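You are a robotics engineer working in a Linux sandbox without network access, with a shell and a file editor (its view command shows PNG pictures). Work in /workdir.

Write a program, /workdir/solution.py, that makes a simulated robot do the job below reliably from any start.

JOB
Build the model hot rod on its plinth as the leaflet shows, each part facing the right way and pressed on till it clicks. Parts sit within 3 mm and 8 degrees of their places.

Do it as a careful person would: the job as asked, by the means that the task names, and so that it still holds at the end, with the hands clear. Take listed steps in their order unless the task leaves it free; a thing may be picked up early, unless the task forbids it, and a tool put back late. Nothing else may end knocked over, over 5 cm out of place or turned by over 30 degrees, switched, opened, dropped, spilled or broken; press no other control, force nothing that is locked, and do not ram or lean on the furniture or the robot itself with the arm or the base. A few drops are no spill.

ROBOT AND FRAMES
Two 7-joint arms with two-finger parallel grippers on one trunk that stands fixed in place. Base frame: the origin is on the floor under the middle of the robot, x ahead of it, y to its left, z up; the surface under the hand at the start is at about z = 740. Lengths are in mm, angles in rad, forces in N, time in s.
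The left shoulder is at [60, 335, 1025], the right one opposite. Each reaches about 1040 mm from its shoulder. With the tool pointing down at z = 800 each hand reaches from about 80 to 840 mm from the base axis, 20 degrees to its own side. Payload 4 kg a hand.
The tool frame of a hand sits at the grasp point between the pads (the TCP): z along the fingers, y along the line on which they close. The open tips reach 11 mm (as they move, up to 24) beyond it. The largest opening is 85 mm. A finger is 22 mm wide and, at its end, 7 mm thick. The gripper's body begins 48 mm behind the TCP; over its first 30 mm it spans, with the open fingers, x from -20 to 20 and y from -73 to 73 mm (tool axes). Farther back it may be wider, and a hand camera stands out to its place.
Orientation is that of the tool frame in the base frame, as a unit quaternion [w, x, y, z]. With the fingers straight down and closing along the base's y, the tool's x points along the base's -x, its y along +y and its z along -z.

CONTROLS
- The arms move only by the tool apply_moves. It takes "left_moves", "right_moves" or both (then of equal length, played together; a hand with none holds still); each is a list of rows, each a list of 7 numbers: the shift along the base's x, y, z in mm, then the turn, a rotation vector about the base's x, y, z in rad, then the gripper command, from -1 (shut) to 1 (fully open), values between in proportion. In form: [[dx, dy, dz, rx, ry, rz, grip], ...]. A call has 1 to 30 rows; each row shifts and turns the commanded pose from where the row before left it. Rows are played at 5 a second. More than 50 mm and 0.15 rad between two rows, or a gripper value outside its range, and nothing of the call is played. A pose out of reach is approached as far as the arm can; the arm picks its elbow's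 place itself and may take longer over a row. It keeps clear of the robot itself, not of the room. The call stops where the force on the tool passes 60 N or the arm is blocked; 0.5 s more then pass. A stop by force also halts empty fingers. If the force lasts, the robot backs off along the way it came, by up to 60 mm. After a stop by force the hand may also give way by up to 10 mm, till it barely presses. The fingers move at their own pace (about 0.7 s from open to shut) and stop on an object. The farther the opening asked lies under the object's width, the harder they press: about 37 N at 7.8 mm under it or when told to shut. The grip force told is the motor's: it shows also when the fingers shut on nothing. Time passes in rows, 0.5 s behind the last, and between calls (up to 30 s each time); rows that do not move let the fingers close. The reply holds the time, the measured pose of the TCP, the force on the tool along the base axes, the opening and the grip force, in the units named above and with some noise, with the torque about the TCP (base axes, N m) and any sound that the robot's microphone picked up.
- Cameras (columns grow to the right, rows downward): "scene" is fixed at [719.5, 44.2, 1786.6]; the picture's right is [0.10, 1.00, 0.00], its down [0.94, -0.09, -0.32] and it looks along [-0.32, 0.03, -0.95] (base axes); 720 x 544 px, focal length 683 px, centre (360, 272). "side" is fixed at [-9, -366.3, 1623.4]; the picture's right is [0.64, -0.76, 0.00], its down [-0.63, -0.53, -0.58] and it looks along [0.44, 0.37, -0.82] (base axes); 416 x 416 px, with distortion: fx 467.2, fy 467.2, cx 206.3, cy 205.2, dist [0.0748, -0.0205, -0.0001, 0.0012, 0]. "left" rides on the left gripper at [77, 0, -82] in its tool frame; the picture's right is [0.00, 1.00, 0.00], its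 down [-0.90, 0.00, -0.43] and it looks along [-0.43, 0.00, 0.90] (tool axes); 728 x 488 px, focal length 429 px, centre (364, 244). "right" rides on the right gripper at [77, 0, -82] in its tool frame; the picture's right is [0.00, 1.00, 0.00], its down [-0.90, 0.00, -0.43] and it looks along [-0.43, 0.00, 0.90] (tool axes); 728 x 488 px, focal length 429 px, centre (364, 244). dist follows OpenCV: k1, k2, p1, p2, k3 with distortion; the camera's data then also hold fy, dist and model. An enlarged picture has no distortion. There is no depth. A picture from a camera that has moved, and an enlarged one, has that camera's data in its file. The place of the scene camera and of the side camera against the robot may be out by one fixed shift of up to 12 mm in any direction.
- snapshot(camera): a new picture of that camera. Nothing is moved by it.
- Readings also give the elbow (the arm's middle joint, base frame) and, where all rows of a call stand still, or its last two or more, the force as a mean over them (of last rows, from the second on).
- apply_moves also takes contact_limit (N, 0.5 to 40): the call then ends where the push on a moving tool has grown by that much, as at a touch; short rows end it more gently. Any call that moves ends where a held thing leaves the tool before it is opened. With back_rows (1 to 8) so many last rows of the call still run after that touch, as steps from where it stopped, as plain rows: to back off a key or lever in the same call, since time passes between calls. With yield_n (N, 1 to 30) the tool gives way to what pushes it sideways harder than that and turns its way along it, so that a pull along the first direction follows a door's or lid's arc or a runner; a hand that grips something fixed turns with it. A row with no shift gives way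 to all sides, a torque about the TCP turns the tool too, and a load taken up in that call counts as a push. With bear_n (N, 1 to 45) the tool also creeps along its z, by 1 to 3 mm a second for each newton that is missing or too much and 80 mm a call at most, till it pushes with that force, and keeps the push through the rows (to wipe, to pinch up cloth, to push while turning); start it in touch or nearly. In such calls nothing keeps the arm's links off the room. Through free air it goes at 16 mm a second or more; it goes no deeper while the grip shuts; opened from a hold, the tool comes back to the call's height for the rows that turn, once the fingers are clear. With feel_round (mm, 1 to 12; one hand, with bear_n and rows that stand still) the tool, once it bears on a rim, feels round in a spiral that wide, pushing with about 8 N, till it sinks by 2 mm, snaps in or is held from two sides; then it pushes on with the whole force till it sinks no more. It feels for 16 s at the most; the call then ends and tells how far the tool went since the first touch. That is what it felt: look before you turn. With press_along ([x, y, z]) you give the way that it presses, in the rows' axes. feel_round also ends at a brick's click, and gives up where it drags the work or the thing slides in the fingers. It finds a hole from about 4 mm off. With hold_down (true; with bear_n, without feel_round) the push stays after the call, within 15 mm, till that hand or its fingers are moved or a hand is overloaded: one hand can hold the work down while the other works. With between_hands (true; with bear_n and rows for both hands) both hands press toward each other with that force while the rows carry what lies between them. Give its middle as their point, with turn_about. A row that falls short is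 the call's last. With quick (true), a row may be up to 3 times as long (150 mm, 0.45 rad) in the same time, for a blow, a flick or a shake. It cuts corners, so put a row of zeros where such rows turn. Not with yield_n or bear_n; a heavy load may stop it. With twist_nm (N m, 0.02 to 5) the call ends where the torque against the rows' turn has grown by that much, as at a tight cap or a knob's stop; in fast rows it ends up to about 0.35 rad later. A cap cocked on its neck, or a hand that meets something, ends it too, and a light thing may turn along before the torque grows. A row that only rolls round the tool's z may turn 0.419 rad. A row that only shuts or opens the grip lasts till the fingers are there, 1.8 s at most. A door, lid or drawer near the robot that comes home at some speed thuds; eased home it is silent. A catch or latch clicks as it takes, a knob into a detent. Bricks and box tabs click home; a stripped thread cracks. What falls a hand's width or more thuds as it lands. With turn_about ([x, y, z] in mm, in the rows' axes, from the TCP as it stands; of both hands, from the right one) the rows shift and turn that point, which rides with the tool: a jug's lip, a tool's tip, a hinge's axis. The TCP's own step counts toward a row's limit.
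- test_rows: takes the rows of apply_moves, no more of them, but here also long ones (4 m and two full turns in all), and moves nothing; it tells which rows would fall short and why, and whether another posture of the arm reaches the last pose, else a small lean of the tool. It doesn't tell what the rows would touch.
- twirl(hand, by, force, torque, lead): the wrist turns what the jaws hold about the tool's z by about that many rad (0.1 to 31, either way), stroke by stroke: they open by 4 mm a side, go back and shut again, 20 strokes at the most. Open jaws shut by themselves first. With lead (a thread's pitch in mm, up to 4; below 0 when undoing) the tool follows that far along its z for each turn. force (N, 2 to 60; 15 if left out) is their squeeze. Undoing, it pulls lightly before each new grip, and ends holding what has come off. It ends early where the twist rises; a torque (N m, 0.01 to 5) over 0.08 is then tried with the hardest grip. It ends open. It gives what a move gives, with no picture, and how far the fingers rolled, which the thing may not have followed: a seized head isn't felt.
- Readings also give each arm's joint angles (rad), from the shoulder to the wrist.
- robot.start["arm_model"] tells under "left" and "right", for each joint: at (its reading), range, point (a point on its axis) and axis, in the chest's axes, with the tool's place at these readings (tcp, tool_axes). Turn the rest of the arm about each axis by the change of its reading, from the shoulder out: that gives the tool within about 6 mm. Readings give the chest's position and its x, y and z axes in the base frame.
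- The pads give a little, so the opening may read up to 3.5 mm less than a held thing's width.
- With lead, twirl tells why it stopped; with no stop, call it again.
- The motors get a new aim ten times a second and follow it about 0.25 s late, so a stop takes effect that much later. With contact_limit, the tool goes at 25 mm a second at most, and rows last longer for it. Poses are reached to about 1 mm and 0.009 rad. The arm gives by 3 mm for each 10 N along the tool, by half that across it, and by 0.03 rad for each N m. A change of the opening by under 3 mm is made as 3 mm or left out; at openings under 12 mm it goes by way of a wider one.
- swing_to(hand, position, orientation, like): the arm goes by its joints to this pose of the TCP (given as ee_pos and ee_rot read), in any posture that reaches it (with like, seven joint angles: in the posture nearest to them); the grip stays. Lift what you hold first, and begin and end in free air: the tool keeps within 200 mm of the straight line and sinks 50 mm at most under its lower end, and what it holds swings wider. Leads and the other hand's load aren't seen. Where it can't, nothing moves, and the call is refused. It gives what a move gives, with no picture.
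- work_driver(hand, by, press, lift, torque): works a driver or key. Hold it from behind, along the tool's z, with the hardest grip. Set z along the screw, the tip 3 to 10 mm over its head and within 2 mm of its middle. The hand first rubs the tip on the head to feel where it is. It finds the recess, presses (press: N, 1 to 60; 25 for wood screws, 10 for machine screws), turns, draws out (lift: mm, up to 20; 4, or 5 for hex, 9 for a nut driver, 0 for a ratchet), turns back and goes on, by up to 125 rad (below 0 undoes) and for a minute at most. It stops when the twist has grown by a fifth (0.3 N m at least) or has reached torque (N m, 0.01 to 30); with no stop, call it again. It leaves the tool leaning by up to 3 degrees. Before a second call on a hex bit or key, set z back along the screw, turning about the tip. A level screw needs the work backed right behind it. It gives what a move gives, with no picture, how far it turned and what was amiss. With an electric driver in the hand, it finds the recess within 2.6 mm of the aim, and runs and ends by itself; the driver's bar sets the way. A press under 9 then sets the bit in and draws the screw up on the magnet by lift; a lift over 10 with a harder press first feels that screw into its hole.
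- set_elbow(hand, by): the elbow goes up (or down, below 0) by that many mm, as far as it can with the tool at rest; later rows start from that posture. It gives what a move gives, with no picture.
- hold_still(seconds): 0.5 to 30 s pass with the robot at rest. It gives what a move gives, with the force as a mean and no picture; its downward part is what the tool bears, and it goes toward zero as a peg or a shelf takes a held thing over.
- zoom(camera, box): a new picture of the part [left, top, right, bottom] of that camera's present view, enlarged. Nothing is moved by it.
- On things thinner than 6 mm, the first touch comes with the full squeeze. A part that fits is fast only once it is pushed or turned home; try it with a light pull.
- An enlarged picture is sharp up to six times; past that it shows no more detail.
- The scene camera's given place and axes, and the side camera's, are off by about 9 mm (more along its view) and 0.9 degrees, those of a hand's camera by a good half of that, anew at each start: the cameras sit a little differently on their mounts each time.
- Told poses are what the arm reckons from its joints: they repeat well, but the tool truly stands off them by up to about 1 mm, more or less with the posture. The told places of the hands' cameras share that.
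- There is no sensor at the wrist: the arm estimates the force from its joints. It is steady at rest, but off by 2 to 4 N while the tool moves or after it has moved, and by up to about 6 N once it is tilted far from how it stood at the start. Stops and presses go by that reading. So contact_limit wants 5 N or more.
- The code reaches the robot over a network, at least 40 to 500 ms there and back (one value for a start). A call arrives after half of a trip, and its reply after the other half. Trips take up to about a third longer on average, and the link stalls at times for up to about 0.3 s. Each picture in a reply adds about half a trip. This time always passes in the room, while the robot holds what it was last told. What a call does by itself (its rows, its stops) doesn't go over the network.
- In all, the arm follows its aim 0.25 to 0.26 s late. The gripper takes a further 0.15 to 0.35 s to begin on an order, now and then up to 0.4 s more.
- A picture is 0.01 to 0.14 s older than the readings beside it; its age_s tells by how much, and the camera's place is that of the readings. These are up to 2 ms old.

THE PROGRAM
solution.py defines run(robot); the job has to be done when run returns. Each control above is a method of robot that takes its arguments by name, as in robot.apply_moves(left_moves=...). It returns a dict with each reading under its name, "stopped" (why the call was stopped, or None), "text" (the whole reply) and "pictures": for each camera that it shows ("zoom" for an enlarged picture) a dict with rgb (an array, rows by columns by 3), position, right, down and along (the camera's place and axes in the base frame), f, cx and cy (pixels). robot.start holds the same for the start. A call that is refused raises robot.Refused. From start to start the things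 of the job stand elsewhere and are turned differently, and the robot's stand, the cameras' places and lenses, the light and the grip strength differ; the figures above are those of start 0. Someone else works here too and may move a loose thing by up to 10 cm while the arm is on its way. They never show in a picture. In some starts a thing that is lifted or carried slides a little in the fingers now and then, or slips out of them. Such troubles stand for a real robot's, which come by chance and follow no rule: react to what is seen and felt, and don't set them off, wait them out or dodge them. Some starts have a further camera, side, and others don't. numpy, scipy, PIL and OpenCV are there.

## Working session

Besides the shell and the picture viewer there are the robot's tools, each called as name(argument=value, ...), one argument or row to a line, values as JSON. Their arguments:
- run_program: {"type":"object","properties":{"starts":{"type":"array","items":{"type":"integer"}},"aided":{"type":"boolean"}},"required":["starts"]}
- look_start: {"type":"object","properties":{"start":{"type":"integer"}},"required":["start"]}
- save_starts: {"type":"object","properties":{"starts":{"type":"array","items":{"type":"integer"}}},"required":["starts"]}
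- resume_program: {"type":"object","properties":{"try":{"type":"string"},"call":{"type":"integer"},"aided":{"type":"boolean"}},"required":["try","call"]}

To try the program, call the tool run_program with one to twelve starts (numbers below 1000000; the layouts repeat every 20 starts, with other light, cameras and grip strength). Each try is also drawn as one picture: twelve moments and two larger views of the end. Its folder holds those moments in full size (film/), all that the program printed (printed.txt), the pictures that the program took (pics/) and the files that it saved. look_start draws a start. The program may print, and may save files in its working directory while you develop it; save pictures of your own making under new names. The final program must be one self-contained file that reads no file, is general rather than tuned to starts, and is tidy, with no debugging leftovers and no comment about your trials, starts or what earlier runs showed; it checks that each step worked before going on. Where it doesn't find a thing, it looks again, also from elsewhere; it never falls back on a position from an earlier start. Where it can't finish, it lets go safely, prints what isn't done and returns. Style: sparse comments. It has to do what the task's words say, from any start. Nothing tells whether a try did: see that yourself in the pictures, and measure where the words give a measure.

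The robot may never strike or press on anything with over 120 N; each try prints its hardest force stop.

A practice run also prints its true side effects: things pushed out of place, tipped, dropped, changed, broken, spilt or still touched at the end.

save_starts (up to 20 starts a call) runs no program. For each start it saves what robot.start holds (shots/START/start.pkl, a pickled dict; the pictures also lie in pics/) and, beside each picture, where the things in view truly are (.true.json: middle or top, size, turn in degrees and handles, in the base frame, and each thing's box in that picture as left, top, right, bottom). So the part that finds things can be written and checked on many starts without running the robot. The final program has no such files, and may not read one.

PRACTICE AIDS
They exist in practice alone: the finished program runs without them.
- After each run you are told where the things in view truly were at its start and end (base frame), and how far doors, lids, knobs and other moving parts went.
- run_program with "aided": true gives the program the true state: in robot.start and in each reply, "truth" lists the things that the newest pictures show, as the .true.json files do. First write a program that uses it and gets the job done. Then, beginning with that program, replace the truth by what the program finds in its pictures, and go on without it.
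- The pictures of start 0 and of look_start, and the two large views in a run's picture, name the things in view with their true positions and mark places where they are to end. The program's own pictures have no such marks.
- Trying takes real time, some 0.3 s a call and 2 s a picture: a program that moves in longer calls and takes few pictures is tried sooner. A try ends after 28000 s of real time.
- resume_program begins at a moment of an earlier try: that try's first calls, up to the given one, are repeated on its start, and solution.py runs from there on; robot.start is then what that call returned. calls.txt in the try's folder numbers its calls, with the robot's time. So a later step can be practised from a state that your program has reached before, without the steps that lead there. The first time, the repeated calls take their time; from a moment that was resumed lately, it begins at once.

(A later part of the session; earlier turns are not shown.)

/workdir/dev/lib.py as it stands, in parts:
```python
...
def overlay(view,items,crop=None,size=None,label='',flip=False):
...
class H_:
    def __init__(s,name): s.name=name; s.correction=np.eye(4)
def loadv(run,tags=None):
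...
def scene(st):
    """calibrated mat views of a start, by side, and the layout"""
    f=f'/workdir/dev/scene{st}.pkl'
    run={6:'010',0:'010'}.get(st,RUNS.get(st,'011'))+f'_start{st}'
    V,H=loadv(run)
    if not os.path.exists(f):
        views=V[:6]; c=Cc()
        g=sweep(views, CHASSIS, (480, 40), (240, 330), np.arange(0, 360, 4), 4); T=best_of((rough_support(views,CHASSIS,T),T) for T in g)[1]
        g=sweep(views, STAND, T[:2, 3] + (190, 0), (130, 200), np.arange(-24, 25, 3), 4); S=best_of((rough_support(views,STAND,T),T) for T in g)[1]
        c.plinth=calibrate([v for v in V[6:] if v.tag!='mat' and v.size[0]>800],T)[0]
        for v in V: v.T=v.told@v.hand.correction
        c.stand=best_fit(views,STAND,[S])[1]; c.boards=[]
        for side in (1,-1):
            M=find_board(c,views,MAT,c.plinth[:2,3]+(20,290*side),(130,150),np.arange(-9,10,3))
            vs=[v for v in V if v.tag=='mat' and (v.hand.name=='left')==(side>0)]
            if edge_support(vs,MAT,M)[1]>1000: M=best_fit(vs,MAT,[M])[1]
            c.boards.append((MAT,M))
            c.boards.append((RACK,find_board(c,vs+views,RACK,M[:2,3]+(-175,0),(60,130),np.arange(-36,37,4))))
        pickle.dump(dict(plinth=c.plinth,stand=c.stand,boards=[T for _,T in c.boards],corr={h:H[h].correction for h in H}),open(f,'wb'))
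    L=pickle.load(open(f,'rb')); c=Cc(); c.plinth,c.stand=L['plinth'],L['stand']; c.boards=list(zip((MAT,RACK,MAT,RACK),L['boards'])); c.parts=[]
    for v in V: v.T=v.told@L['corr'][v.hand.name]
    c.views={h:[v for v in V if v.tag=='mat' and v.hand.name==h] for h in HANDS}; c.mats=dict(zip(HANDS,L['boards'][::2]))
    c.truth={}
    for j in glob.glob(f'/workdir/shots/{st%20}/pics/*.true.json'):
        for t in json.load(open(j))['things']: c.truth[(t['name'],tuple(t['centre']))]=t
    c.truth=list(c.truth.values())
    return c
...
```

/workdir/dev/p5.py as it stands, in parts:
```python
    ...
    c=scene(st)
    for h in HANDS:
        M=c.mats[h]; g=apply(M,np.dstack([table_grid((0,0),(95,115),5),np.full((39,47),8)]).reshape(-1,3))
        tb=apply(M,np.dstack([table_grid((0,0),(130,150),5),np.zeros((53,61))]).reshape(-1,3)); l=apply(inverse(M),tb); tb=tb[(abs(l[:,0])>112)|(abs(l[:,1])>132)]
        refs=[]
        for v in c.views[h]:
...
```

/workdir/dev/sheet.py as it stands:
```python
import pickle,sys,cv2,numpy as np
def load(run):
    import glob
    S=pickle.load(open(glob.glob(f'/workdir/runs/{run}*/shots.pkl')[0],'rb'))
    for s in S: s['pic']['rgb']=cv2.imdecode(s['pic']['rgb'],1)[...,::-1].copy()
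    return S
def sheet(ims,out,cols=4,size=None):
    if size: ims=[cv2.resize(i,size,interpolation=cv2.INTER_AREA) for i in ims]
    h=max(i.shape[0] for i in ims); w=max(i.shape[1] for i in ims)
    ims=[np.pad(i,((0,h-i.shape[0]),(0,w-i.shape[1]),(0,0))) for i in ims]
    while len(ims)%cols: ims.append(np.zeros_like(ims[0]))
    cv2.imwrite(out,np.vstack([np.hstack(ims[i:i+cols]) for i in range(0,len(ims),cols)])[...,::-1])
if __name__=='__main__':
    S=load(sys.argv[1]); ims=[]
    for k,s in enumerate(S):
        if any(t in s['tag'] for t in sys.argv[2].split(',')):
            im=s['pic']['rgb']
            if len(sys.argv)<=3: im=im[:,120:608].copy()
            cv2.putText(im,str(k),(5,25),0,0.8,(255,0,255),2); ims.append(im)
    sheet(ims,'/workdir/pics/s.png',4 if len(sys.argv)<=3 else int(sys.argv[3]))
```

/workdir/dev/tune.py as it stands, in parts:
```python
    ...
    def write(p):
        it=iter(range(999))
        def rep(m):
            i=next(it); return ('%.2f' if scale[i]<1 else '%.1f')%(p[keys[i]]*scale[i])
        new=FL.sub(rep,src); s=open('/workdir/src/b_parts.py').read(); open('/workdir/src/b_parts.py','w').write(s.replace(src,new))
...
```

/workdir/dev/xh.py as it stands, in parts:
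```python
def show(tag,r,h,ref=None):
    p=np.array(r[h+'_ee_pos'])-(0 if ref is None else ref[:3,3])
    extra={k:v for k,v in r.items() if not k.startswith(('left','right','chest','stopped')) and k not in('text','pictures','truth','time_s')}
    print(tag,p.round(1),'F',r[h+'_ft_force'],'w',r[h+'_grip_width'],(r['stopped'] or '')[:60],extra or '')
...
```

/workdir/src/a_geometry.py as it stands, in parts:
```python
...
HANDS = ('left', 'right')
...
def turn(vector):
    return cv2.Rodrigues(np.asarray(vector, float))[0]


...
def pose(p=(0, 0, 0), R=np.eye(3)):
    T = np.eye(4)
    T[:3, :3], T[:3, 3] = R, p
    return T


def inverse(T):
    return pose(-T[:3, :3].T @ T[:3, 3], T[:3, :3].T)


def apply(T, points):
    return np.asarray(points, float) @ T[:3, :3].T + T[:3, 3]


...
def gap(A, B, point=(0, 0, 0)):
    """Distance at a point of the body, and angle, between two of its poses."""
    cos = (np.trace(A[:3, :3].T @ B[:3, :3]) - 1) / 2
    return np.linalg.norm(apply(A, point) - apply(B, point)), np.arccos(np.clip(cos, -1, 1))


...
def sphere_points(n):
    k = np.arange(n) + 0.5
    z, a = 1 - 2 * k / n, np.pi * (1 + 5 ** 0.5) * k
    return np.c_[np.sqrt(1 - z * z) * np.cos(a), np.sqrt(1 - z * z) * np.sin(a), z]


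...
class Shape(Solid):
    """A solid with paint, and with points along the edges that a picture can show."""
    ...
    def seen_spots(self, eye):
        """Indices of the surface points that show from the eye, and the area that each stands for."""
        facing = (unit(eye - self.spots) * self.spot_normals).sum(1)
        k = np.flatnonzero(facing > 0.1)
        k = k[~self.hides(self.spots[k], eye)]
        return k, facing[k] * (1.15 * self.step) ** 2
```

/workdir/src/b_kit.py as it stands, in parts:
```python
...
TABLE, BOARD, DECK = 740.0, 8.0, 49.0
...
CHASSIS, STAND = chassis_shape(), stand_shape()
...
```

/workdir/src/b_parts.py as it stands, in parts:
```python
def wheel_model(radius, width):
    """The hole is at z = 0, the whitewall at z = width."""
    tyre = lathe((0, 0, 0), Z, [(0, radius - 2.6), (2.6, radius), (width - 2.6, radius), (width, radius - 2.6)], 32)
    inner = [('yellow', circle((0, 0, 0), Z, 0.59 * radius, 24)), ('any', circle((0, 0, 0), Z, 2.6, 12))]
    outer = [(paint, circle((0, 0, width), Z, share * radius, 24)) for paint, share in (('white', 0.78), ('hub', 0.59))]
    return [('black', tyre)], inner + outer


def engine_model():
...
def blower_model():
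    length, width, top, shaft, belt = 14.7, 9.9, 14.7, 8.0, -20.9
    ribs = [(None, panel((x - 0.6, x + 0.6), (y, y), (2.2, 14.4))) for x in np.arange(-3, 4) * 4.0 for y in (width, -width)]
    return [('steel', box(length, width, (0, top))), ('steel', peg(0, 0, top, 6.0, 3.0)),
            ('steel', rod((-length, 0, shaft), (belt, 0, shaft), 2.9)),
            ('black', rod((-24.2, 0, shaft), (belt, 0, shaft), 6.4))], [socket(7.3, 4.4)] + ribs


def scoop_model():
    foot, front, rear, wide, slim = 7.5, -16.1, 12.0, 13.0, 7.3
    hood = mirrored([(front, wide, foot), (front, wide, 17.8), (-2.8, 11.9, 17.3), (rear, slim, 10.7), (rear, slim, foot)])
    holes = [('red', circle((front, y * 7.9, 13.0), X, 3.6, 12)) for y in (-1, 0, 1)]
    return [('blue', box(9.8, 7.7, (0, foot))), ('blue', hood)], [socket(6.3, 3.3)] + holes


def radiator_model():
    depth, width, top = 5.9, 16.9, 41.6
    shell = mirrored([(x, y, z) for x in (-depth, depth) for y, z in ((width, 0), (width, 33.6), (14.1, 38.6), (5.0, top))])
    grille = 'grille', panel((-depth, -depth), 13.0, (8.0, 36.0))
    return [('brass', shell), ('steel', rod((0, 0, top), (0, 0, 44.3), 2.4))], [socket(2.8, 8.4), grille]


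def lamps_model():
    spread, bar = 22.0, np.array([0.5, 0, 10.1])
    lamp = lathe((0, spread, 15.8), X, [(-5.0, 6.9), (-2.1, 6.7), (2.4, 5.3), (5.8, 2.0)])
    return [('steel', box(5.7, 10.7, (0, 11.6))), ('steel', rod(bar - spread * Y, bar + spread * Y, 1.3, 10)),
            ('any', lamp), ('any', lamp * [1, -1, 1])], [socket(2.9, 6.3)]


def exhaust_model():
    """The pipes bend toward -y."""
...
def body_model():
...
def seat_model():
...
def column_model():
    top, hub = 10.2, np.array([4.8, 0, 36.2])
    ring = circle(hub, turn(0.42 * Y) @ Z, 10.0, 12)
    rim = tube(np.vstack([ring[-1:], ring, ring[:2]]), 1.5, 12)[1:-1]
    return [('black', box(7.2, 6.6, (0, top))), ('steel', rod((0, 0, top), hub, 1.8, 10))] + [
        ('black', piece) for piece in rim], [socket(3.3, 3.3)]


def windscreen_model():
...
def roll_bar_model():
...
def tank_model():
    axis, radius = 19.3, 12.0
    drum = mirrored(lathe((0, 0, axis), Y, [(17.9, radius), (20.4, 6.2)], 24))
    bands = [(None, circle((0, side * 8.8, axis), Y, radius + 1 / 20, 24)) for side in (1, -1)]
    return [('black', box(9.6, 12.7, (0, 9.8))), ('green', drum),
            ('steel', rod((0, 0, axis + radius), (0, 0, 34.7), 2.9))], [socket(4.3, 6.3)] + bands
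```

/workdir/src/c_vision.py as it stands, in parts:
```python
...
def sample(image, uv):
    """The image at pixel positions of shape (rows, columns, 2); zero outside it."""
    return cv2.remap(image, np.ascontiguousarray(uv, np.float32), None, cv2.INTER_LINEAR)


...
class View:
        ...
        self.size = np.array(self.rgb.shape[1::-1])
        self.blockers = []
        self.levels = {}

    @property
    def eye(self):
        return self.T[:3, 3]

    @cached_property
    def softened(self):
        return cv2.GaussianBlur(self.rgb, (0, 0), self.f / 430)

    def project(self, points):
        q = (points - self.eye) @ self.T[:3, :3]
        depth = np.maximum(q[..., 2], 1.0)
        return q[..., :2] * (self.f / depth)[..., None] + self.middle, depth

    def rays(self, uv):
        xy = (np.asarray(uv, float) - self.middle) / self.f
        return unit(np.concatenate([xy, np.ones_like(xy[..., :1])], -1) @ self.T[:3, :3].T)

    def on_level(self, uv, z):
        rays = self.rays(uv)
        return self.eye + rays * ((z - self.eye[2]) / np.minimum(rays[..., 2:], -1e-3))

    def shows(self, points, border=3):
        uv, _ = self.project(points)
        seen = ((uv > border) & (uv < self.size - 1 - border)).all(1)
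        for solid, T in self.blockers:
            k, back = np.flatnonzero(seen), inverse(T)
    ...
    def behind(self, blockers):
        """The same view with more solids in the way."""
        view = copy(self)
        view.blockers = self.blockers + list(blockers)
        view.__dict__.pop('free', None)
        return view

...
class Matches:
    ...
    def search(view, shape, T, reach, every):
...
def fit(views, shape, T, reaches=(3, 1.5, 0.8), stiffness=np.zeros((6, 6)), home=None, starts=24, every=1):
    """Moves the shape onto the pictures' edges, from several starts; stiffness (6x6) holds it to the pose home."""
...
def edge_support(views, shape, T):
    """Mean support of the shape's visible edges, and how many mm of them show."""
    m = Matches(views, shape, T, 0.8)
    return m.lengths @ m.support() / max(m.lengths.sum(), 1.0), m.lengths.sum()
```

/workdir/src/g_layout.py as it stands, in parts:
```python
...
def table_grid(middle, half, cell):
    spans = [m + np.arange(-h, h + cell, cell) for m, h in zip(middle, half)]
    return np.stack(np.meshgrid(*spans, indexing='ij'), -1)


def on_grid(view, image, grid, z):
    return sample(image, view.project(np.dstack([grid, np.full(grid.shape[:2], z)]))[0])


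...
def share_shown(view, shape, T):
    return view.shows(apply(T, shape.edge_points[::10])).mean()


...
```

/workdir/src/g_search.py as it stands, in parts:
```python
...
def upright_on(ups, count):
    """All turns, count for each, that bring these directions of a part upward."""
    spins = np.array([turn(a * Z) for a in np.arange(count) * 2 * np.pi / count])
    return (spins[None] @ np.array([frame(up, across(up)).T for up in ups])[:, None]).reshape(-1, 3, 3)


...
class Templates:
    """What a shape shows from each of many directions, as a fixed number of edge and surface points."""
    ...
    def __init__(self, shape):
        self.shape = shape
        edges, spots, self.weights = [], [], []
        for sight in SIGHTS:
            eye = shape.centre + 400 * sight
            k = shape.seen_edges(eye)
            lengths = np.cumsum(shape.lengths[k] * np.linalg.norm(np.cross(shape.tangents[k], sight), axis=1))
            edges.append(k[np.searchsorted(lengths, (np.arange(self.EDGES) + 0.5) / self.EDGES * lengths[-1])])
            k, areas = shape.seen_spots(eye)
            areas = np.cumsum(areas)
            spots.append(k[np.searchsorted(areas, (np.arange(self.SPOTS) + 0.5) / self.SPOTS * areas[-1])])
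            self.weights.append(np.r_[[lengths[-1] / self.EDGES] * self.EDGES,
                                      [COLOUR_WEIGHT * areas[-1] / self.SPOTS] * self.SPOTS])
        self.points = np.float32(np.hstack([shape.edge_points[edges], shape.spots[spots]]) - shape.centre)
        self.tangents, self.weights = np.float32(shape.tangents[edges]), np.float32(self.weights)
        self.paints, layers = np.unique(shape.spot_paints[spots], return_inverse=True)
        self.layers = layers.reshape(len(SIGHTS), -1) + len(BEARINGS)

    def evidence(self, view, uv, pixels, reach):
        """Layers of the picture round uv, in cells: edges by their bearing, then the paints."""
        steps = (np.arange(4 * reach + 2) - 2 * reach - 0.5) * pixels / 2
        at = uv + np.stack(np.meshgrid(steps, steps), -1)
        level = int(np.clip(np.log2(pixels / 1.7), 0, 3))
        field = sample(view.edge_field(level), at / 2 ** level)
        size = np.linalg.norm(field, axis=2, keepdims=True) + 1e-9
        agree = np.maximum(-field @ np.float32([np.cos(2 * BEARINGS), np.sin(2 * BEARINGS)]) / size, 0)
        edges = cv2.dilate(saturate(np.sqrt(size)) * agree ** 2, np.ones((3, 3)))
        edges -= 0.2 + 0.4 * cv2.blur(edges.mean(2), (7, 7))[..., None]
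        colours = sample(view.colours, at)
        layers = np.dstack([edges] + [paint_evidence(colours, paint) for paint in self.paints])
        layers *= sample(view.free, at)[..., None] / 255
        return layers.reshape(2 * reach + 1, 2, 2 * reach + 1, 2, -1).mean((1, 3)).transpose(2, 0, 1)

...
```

View /workdir/pics/s.png

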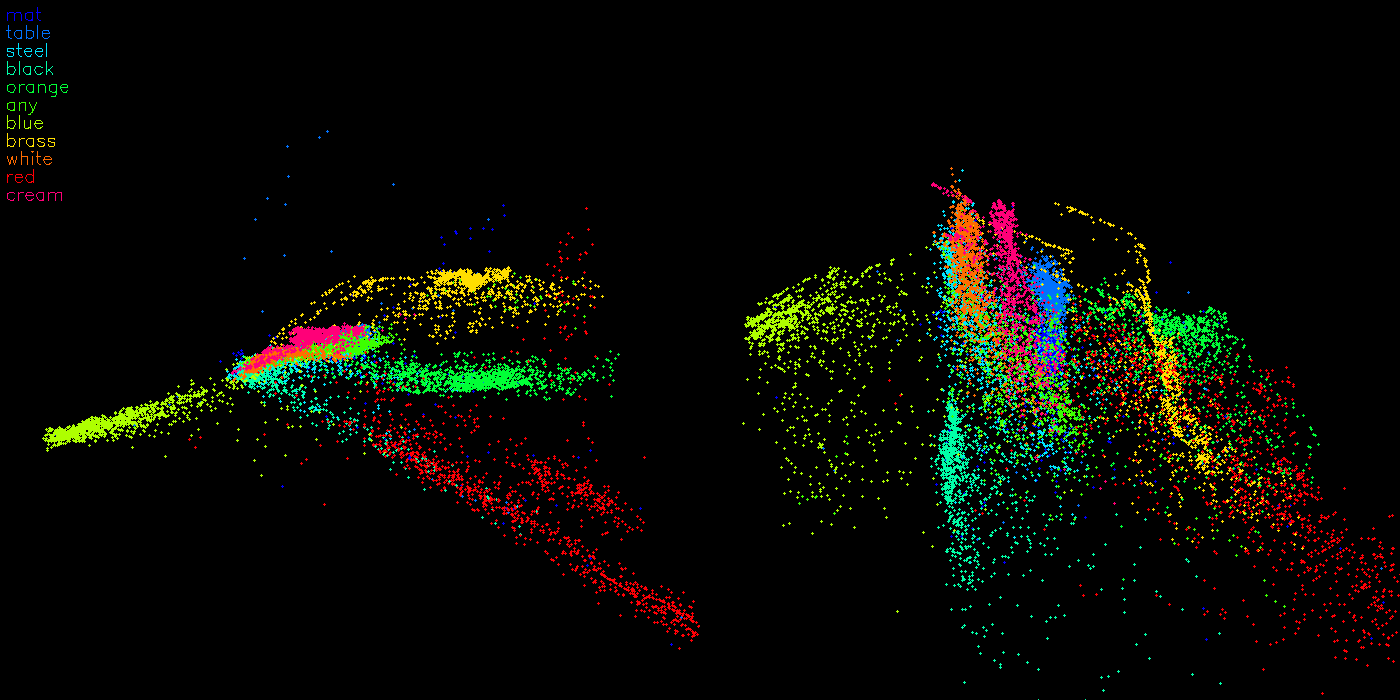

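```bash
cd /workdir; rm src/c_zcolour.py; cat >> src/b_parts.py <<'E'
E
cat > src/c_zcolour.py <<'E'


# Warmth, greenness and log brightness against the wood: mean, spread, and the cost of another colour.
PAINTS = {
    'wood': ((0, 0.005, -0.1), (0.025, 0.02, 0.6), 0),
    'steel': ((-0.135, -0.02, 0), (0.04, 0.025, 0.7), 0.1),
    'glass': ((-0.19, -0.01, 0), (0.06, 0.03, 0.6), 0.3),
    'black': ((-0.14, -0.025, -1.0), (0.06, 0.03, 0.4), 0.5),
    'grille': ((-0.12, -0.02, -0.5), (0.07, 0.03, 0.8), 0.6),
    'white': ((-0.125, -0.02, 0.3), (0.04, 0.02, 0.4), 0.5),
    'cream': ((-0.06, 0.01, 0.35), (0.035, 0.015, 0.4), 0.15),
    'orange': ((0.22, -0.04, -0.2), (0.08, 0.025, 0.6), 0.5),
    'blue': ((-0.42, -0.09, -0.1), (0.12, 0.04, 0.7), 0.5),
    'brass': ((0.2, 0.07, -0.3), (0.08, 0.025, 0.8), 0.5),
    'yellow': ((0.25, 0.11, -0.1), (0.09, 0.035, 0.6), 0.5),
    'green': ((-0.13, 0.17, -0.5), (0.08, 0.06, 0.6), 0.5),
    'red': ((0.35, -0.18, -0.8), (0.15, 0.07, 0.8), 0.5)}
COLOUR_WEIGHT = 0.12


def tints(rgb, wood):
    q = (rgb + np.float32(4)) / np.float32(wood + 4)
    total = q.sum(-1)
    return np.stack([(q[..., 0] - q[..., 2]) / total, 1.5 * q[..., 1] / total - 0.5, np.log(total / 3)], -1)


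def likeness(colours, paint):
    mean, spread, _ = PAINTS[paint]
    return np.exp(-0.5 * (((colours - np.float32(mean)) / np.float32(spread)) ** 2).sum(-1))


def paint_evidence(colours, paint):
    """From about 1 where the colours are those of the paint to below 0 where they are not."""
    if paint not in PAINTS:
        return np.zeros(colours.shape[:-1], np.float32)
    own, cost = likeness(colours, paint), PAINTS[paint][2]
    return (1 + cost) * own / (own + likeness(colours, 'wood') + 0.1) - cost


def paint_support(views, shape, T):
    """Mean evidence for the paints of the shape's visible faces, and how many square mm of them show."""
    total = area = 0.0
    for view in views:
        k, areas = shape.seen_spots(apply(inverse(T), view.eye))
        points = apply(T, shape.spots[k])
        seen = view.shows(points)
        if seen.any():
            paints, areas = shape.spot_paints[k[seen]], areas[seen]
            colours = view.colours(view.project(points[seen])[0][None])[0]
            total += sum(areas[paints == p] @ paint_evidence(colours[paints == p], p) for p in set(paints))
            area += areas.sum()
    return total / max(area, 1.0), area
E
python3 - <<'E'
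s=open('/workdir/src/c_vision.py').read()
s=s.replace('''    def project(self, points):''','''    @cached_property
    def wood(self):
        """The colour of the table in this picture."""
        pixels = self.softened[::8, ::8][self.free[::8, ::8] > 0]
        warmth, green, _ = tints(pixels, self.hand.wood).T
        wooden = (abs(warmth) < 0.045) & (abs(green) < 0.03)
        if wooden.sum() < 100:
            return self.hand.wood * np.median(self.rgb) / self.hand.wood.mean()
        return np.median(pixels[wooden], axis=0)

    def colours(self, uv):
        return tints(sample(self.softened, uv), self.wood)

    def project(self, points):''')
open('/workdir/src/c_vision.py','w').write(s)
s=open('/workdir/src/g_search.py').read()
s=s.replace("colours = sample(view.colours, at)","colours = view.colours(at)")
s=s.replace("self.paints, layers = np.unique(shape.spot_paints[spots], return_inverse=True)","self.paints, layers = np.unique(shape.spot_paints[spots].astype(str), return_inverse=True)")
s+='''

class Kind:
    """A kind of part; twins are the turns that leave it as it is."""

    def __init__(self, name, side, model, pinch_axes, twins=(0,)):
        self.name, self.side, self.pinch_axes = name, side, pinch_axes
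        self.shape = Shape(*model)
        self.twins = [pose(R=turn(a * Z)) for a in twins]
        self.round = len(twins) > 2

    @cached_property
    def templates(self):
        return Templates(self.shape)

    @cached_property
    def turns(self):
        ups = [turn(a * Y) @ Z for a in np.linspace(0, np.pi, 17)] if self.round else sphere_points(250)
        return upright_on(ups, 36)

    def same(self, A, B, distance=3.0, angle=0.3):
        return any(np.less(gap(A @ twin, B, self.shape.centre), (distance, angle)).all() for twin in self.twins)


SPINS, HALF_TURNS = np.arange(24) * np.pi / 12, (0, np.pi)
NARROW = Kind('narrow wheel', 'left', wheel_model(20.0, 12.0), [X], SPINS)
WIDE = Kind('wide wheel', 'right', wheel_model(24.9, 22.0), [X], SPINS)
ENGINE = Kind('engine block', 'left', engine_model(), [X, Y])
BLOWER = Kind('blower', 'left', blower_model(), [X, Y, Z])
SCOOP = Kind('air scoop', 'left', scoop_model(), [X, Y, Z])
RADIATOR = Kind('radiator', 'left', radiator_model(), [X, Y])
LAMPS = Kind('headlamp bar', 'left', lamps_model(), [X, Y, Z])
EXHAUST = Kind('exhaust', 'left', exhaust_model(), [X, Y])
BODY = Kind('body', 'right', body_model(), [X, Y])
SEAT = Kind('seat', 'right', seat_model(), [X, Y, Z])
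COLUMN = Kind('steering column', 'right', column_model(), [X, Y])
WINDSCREEN = Kind('windscreen', 'right', windscreen_model(), [X, Y])
ROLL_BAR = Kind('roll bar', 'right', roll_bar_model(), [X, Y], HALF_TURNS)
TANK = Kind('tank', 'right', tank_model(), [X, Y], HALF_TURNS)
EASIEST_FIRST = [BODY, ENGINE, SCOOP, RADIATOR, TANK, ROLL_BAR, WIDE, NARROW, EXHAUST, SEAT, BLOWER, WINDSCREEN,
                 LAMPS, COLUMN]


def judge(views, shape, T):
    """How much of the pictures a pose accounts for, and how well it does so (about 0.3 to 1 if right)."""
    (edges, length), (paints, area) = edge_support(views, shape, T), paint_support(views, shape, T)
    score = (edges - 0.2) * length + COLOUR_WEIGHT * paints * area
    return score / len(views), score / (0.5 * length + 0.7 * COLOUR_WEIGHT * area + 40)


def likely_spots(views, kind, middle, half, count):
    """Places in a patch of the table that have the part's paints."""
    grid, shape = table_grid(middle, half, 3.0), kind.shape
    paints, shares = np.unique(shape.spot_paints.astype(str), return_counts=True)
    total = seen = 0
    for view in views:
        uv = view.project(np.dstack([grid, np.full(grid.shape[:2], TABLE + 18)]))[0]
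        colours, free = view.colours(uv), sample(view.free, uv) / 255
        total = total + free * np.max([np.minimum(3 * share / shares.sum(), 1) * paint_evidence(colours, paint).clip(0)
                                       for paint, share in zip(paints, shares)], 0)
        seen = seen + free
    response = cv2.GaussianBlur(total / (seen + 1), (0, 0), min(shape.radius / 8, 4))
    spots = []
    while len(spots) < count and response.max() > 0.02:
        spots.append(grid[np.unravel_index(response.argmax(), response.shape)])
        response[np.linalg.norm(grid - spots[-1], axis=2) < 0.8 * shape.radius] = 0
    return spots


def sightings(views, kind, spots, floors=(TABLE, TABLE + BOARD), guesses=(), count=5):
    """Fitted poses of a part at these spots, the best first, as (score, quality, pose)."""
    rough = []
    for xy in spots:
        seeing = [view for view in views if view.shows(np.r_[xy, TABLE + 20][None], 15)[0]] or views
        rough += kind.templates.search(seeing, xy, kind.turns, floors, count)
    rough.sort(key=lambda pair: -pair[0])
    fitted = [fit(views, kind.shape, T) for T in [*guesses, *(T for _, T in rough[:count])]]
    return sorted([(*judge(views, kind.shape, T), T) for T in fitted], key=lambda found: -found[0])
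'''
open('/workdir/src/g_search.py','w').write(s)
s=open('/workdir/dev/lib.py').read()
s=s.replace("s.correction=np.eye(4)","s.correction=np.eye(4); s.wood=np.array([127.,100,76])")
s=s.replace("    c.truth={}","""    for h in HANDS:
        g=table_grid(c.plinth[:2,3],(120,400),10); px=[on_grid(v,v.softened,g,TABLE)[on_grid(v,v.free,g,TABLE)>0] for v in V[:6] if v.hand.name==h]
        H[h].wood=np.median(np.vstack(px),0)
    c.truth={}""")
open('/workdir/dev/lib.py','w').write(s)
E
cat > dev/p6.py <<'E'
from lib import *
ims=[]
for st in map(int,sys.argv[1].split(',')):
    c=scene(st)
    for h in HANDS:
        if (st,h) in((1,'right'),(0,'right')): continue
        t0=time.time(); vs=[v.behind([(CHASSIS,c.plinth),(STAND,c.stand)]) for v in c.views[h]]; M=c.mats[h]
        for kind in EASIEST_FIRST:
            if kind.side!=h: continue
            for n in range(2 if kind in(WIDE,NARROW,EXHAUST,SEAT) else 1):
                spots=likely_spots(vs,kind,M[:2,3]+(-30,0),(190,180),3)
                S=sightings(vs,kind,spots); s,q,T=S[0]
                alt=[x[0] for x in S if not kind.same(T,x[2])]+[0]
                d=min(np.linalg.norm(apply(T,kind.shape.centre)-t['centre']) for t in c.truth)
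                v=max(vs,key=lambda v:share_shown(v,kind.shape,T))
                ims.append(overlay(v,[(kind.shape,T)],1.4,170,f'{st} q{q:.2f} {s:.0f}/{alt[0]:.0f} d{d:.0f}'))
                vs=[v.behind([(kind.shape,T)]) for v in vs]
        print(st,h,'%.0f s'%(time.time()-t0))
sheet(ims,'/workdir/pics/s.png',9)
E
cd dev; python3 p6.py 0,1,2,4,6,7
```

```text
0 left 9 s
1 left 7 s
2 left 7 s
2 right 9 s
4 left 7 s
4 right 7 s
6 left 6 s
6 right 6 s
7 left 7 s
7 right 7 s
```

View /workdir/pics/s.png

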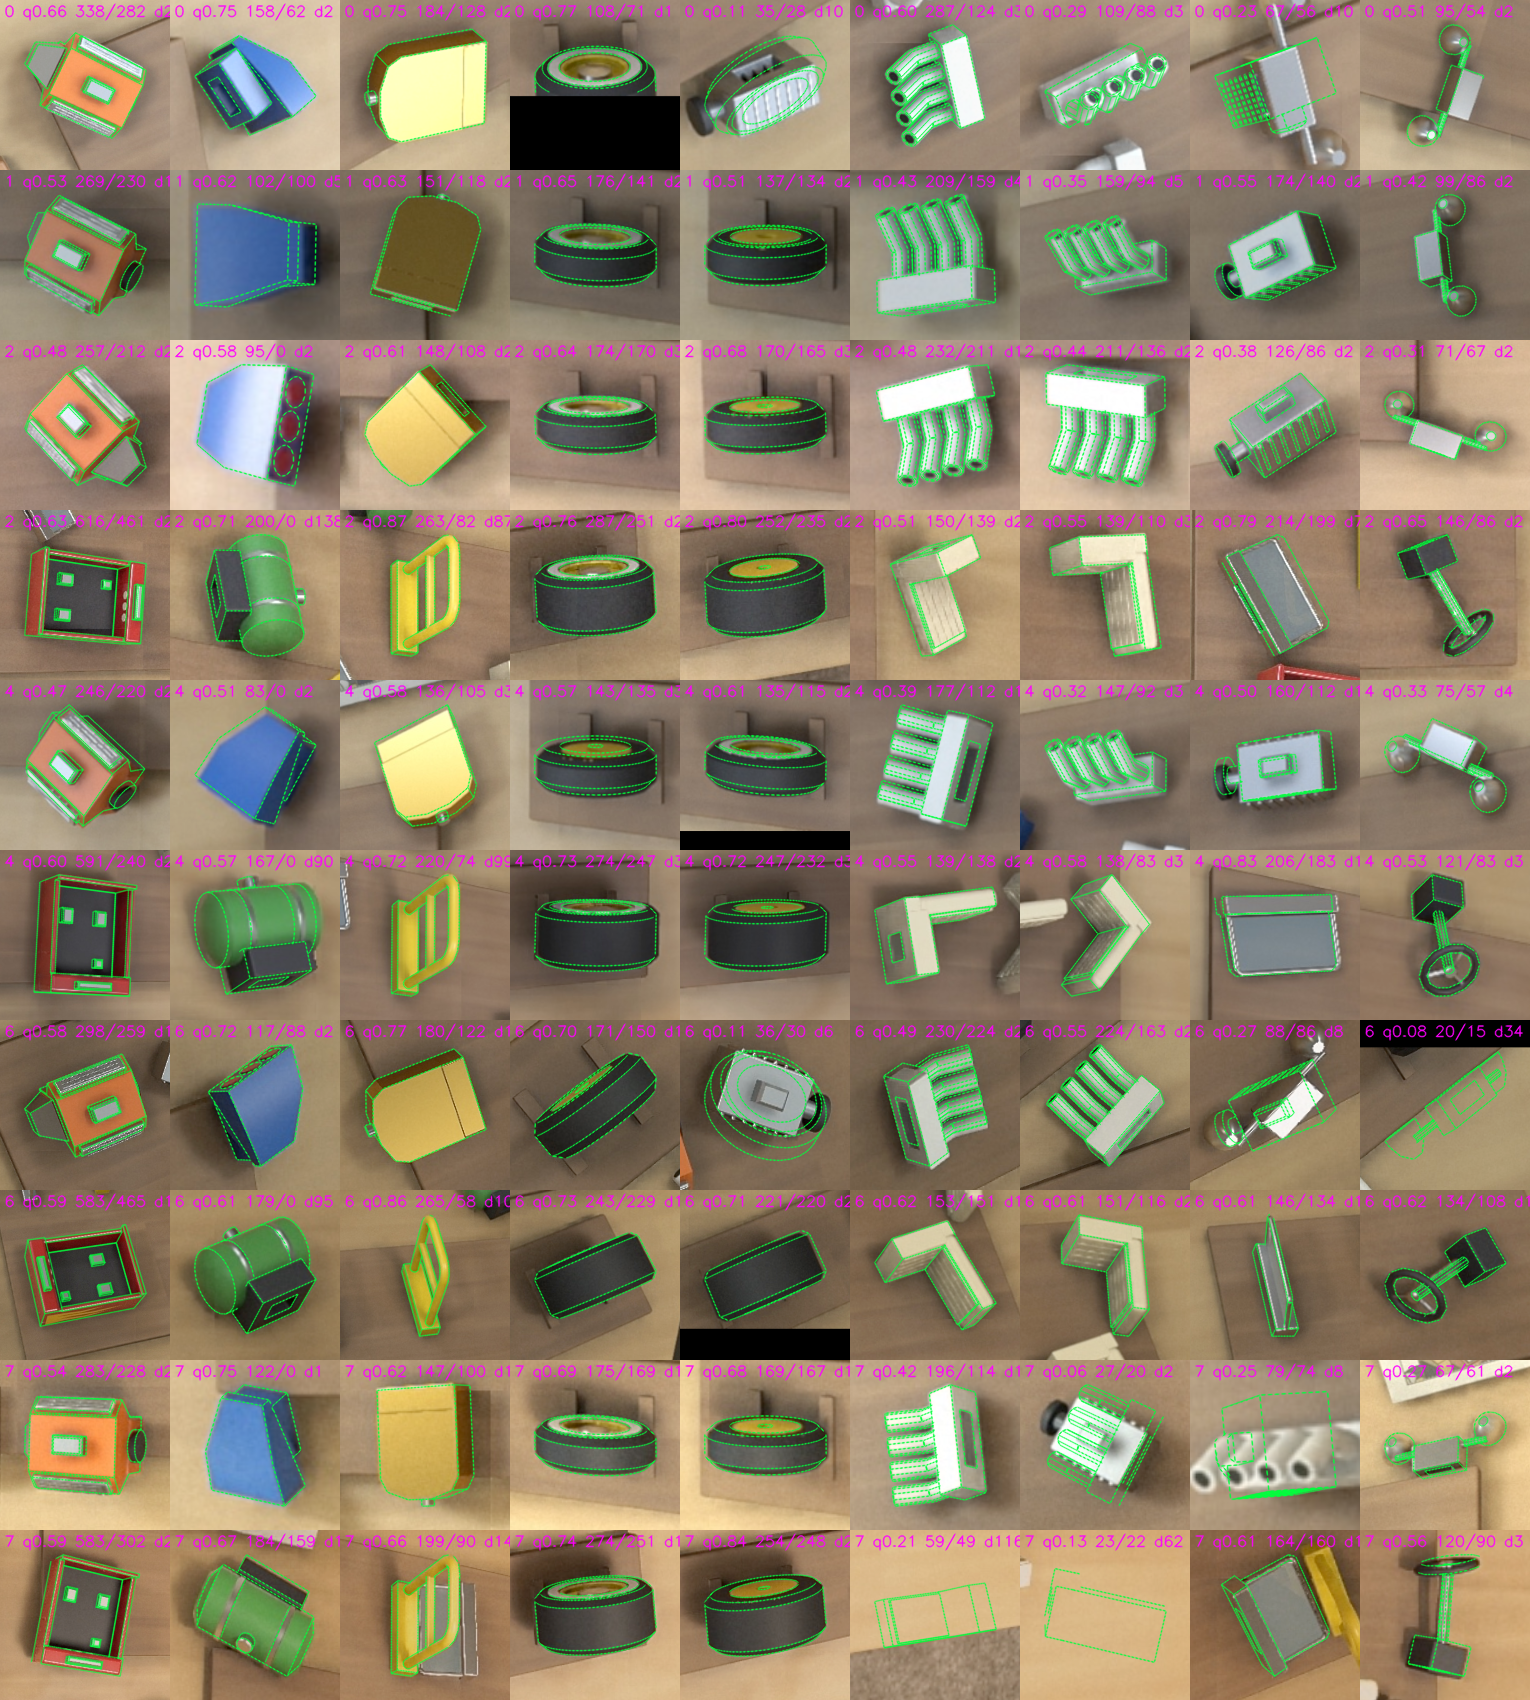

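```bash
cd /workdir/dev; cat > /tmp/p7.py <<'E'
import sys; sys.path.insert(0,'/workdir/dev')
from lib import *
c=scene(7); ims=[]
for t in c.truth:
    if 'exhaust' in t['name']:
        print(t)
        vs=c.views['left']; S=sightings(vs,EXHAUST,[t['centre'][:2]]); print([(round(s),round(q,2)) for s,q,T in S])
        ims+=[overlay(v,[(EXHAUST.shape,S[0][2])],2.5,300) for v in vs]
vs=[v.behind([(CHASSIS,c.plinth),(STAND,c.stand)]) for v in c.views['right']]
print([v.wood for v in vs],vs[0].hand.wood)
for v in vs:
    H,W=v.rgb.shape[:2]; uv=np.stack(np.meshgrid(np.arange(0,W,5),np.arange(0,H,5)),-1)
    e=paint_evidence(v.colours(uv),'cream'); ims.append(np.dstack([(e.clip(0,1)*255).astype('u1')]*3))
sheet(ims,'/workdir/pics/s.png',4)
E
python3 /tmp/p7.py
```

```text
{'name': 'exhaust stack', 'centre': [622.0, 315.0, 765.0], 'size': [34.0, 17.0, 33.0], 'yaw': 90.0, 'tilt': 0, 'foot_top_z': [748.0, 781.0], 'box': [546, 294, 590, 311]}
[(153, np.float64(0.43)), (77, np.float64(0.2)), (19, np.float64(0.04)), (11, np.float64(0.02)), (6, np.float64(0.01))]
{'name': 'exhaust stack', 'centre': [667.0, 323.0, 755.0], 'size': [34.0, 17.0, 33.0], 'yaw': -173.0, 'tilt': 102, 'foot_top_z': [743.0, 767.0], 'box': [547, 318, 579, 345]}
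[(194, np.float64(0.41)), (194, np.float64(0.41)), (185, np.float64(0.4)), (111, np.float64(0.24)), (99, np.float64(0.21))]
[array([180., 135.,  85.]), array([191., 144.,  90.]), array([170., 127.,  82.]), array([209. , 156. , 100.5])] [157. 114.  77.]
```

View /workdir/pics/s.png

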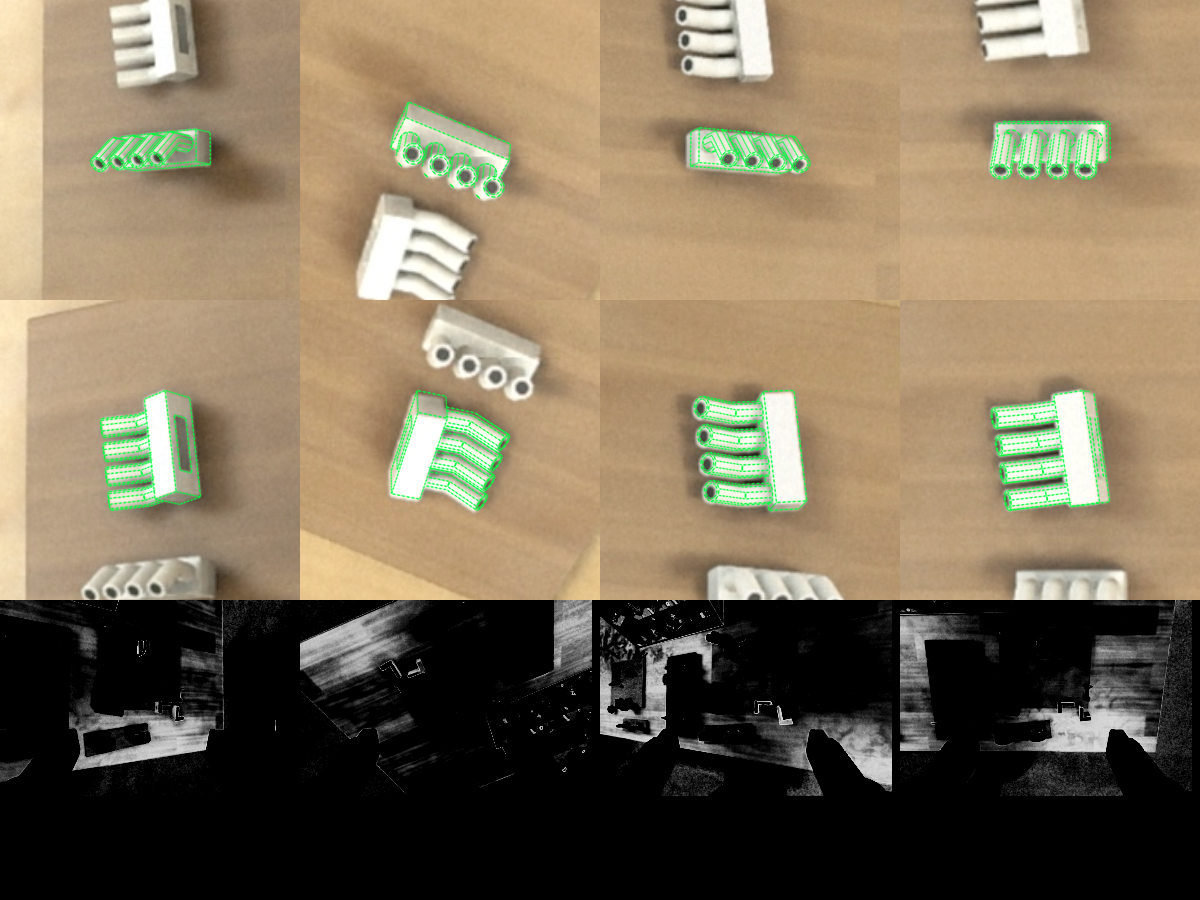

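```bash
cd /workdir; python3 - <<'E'
s=open('/workdir/src/c_vision.py').read()
a=s.index("    @cached_property\n    def wood"); b=s.index("    def project(self")
s=s[:a]+'''    @cached_property
    def wood(self):
        """The colour that the table has round each 16th pixel."""
        pixels = np.float32(self.softened[::16, ::16])
        warmth, green, _ = np.moveaxis(tints(pixels, self.hand.wood), -1, 0)
        weight = np.float32((abs(warmth) < 0.075) & (abs(green) < 0.04) & (self.free[::16, ::16] > 0))[..., None]
        spread = 25 * self.f / 16 / np.linalg.norm(self.on_level(self.size / 2, TABLE) - self.eye).clip(100, 600)
        sums = cv2.GaussianBlur(np.dstack([pixels * weight, weight]), (0, 0), spread)
        usual = self.hand.wood * np.median(pixels) / self.hand.wood.mean()
        return np.float32((sums[..., :3] + 0.02 * usual) / (sums[..., 3:] + 0.02))

    def colours(self, uv):
        return tints(sample(self.softened, uv), sample(self.wood, np.clip(uv, 0, self.size - 17) / 16))

'''+s[b:]
open('/workdir/src/c_vision.py','w').write(s)
s=open('/workdir/src/g_search.py').read()
s+='''

def search_patch(views, kinds, middle, half, floors=(TABLE, TABLE + BOARD)):
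    """Finds one part for each entry of kinds, as far as they show; gives (kind, pose) pairs."""
    found, missing = [], sorted(kinds, key=EASIEST_FIRST.index)
    for count, least in ((3, 0.4), (5, 0.3), (8, 0.22)):
        for kind in list(missing):
            spots = likely_spots(views, kind, middle, half, count)
            for _, quality, T in sightings(views, kind, spots, floors)[:1]:
                if quality > least:
                    found.append((kind, T))
                    missing.remove(kind)
                    views = [view.behind([(kind.shape, T)]) for view in views]
    return found
'''
open('/workdir/src/g_search.py','w').write(s)
E
cat > dev/p6.py <<'E'
from lib import *
ims=[]
for st in map(int,sys.argv[1].split(',')):
    c=scene(st)
    for h in HANDS:
        if (st,h) in((1,'right'),(0,'right')): continue
        t0=time.time(); vs=[v.behind([(CHASSIS,c.plinth),(STAND,c.stand)]) for v in c.views[h]]; M=c.mats[h]
        kinds=[k for k in EASIEST_FIRST+[WIDE,NARROW,EXHAUST,SEAT] if k.side==h]
        F=search_patch(vs,kinds,M[:2,3]+(-30,0),(190,180)); o=''
        for kind,T in F:
            d=min(np.linalg.norm(apply(T,kind.shape.centre)-t['centre']) for t in c.truth); s,q=judge(vs,kind.shape,T); kinds.remove(kind)
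            v=max(vs,key=lambda v:share_shown(v,kind.shape,T)); o+=f' {kind.name[:5]}:{q:.2f}'+(f'/{d:.0f}' if d>4 and kind not in(TANK,ROLL_BAR,WINDSCREEN) else '')
            ims.append(overlay(v,[(kind.shape,T)],1.4,170,f'{st} q{q:.2f} d{d:.0f}'))
        print(st,h,'%.0f s'%(time.time()-t0),o,'MISSING',[k.name for k in kinds])
sheet(ims,'/workdir/pics/s.png',9)
E
cd dev; python3 p6.py 0,1,2,4,6,7
```

```text
0 left 8 s  engin:0.67 air s:0.74 radia:0.79 narro:0.77 narro:0.87 exhau:0.59 blowe:0.80 headl:0.59 exhau:0.60 MISSING []
1 left 9 s  engin:0.53 air s:0.62/5 radia:0.67 narro:0.65 narro:0.55 exhau:0.43 blowe:0.54 headl:0.42 exhau:0.35/5 MISSING []
2 left 8 s  engin:0.48 air s:0.55 radia:0.63 narro:0.64 narro:0.67 exhau:0.46 exhau:0.44 blowe:0.37 headl:0.31 MISSING []
2 right 8 s  body:0.61 tank:0.71 roll :0.86 wide :0.75 wide :0.79 seat:0.50 seat:0.56 winds:0.77 steer:0.64 MISSING []
4 left 10 s  engin:0.46 air s:0.51 radia:0.60 narro:0.57 narro:0.60 exhau:0.38 exhau:0.32 blowe:0.50 headl:0.33 MISSING []
4 right 7 s  body:0.58 tank:0.56 roll :0.72 wide :0.73 wide :0.72 seat:0.57 seat:0.52 winds:0.79 steer:0.51 MISSING []
6 left 6 s  engin:0.58 air s:0.73 radia:0.78 narro:0.69 exhau:0.49 exhau:0.56 blowe:0.61 headl:0.49 narro:0.81 MISSING []
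6 right 6 s  body:0.47 tank:0.62 roll :0.86 wide :0.72 wide :0.71 seat:0.58 seat:0.58 winds:0.61 steer:0.60 MISSING []
7 left 9 s  engin:0.52 air s:0.75 radia:0.65 narro:0.67 narro:0.66 exhau:0.42 blowe:0.48 exhau:0.42 headl:0.35 MISSING []
7 right 8 s  body:0.60 tank:0.66 roll :0.65 wide :0.71 wide :0.83 seat:0.55 winds:0.59 steer:0.52 seat:0.36 MISSING []
```

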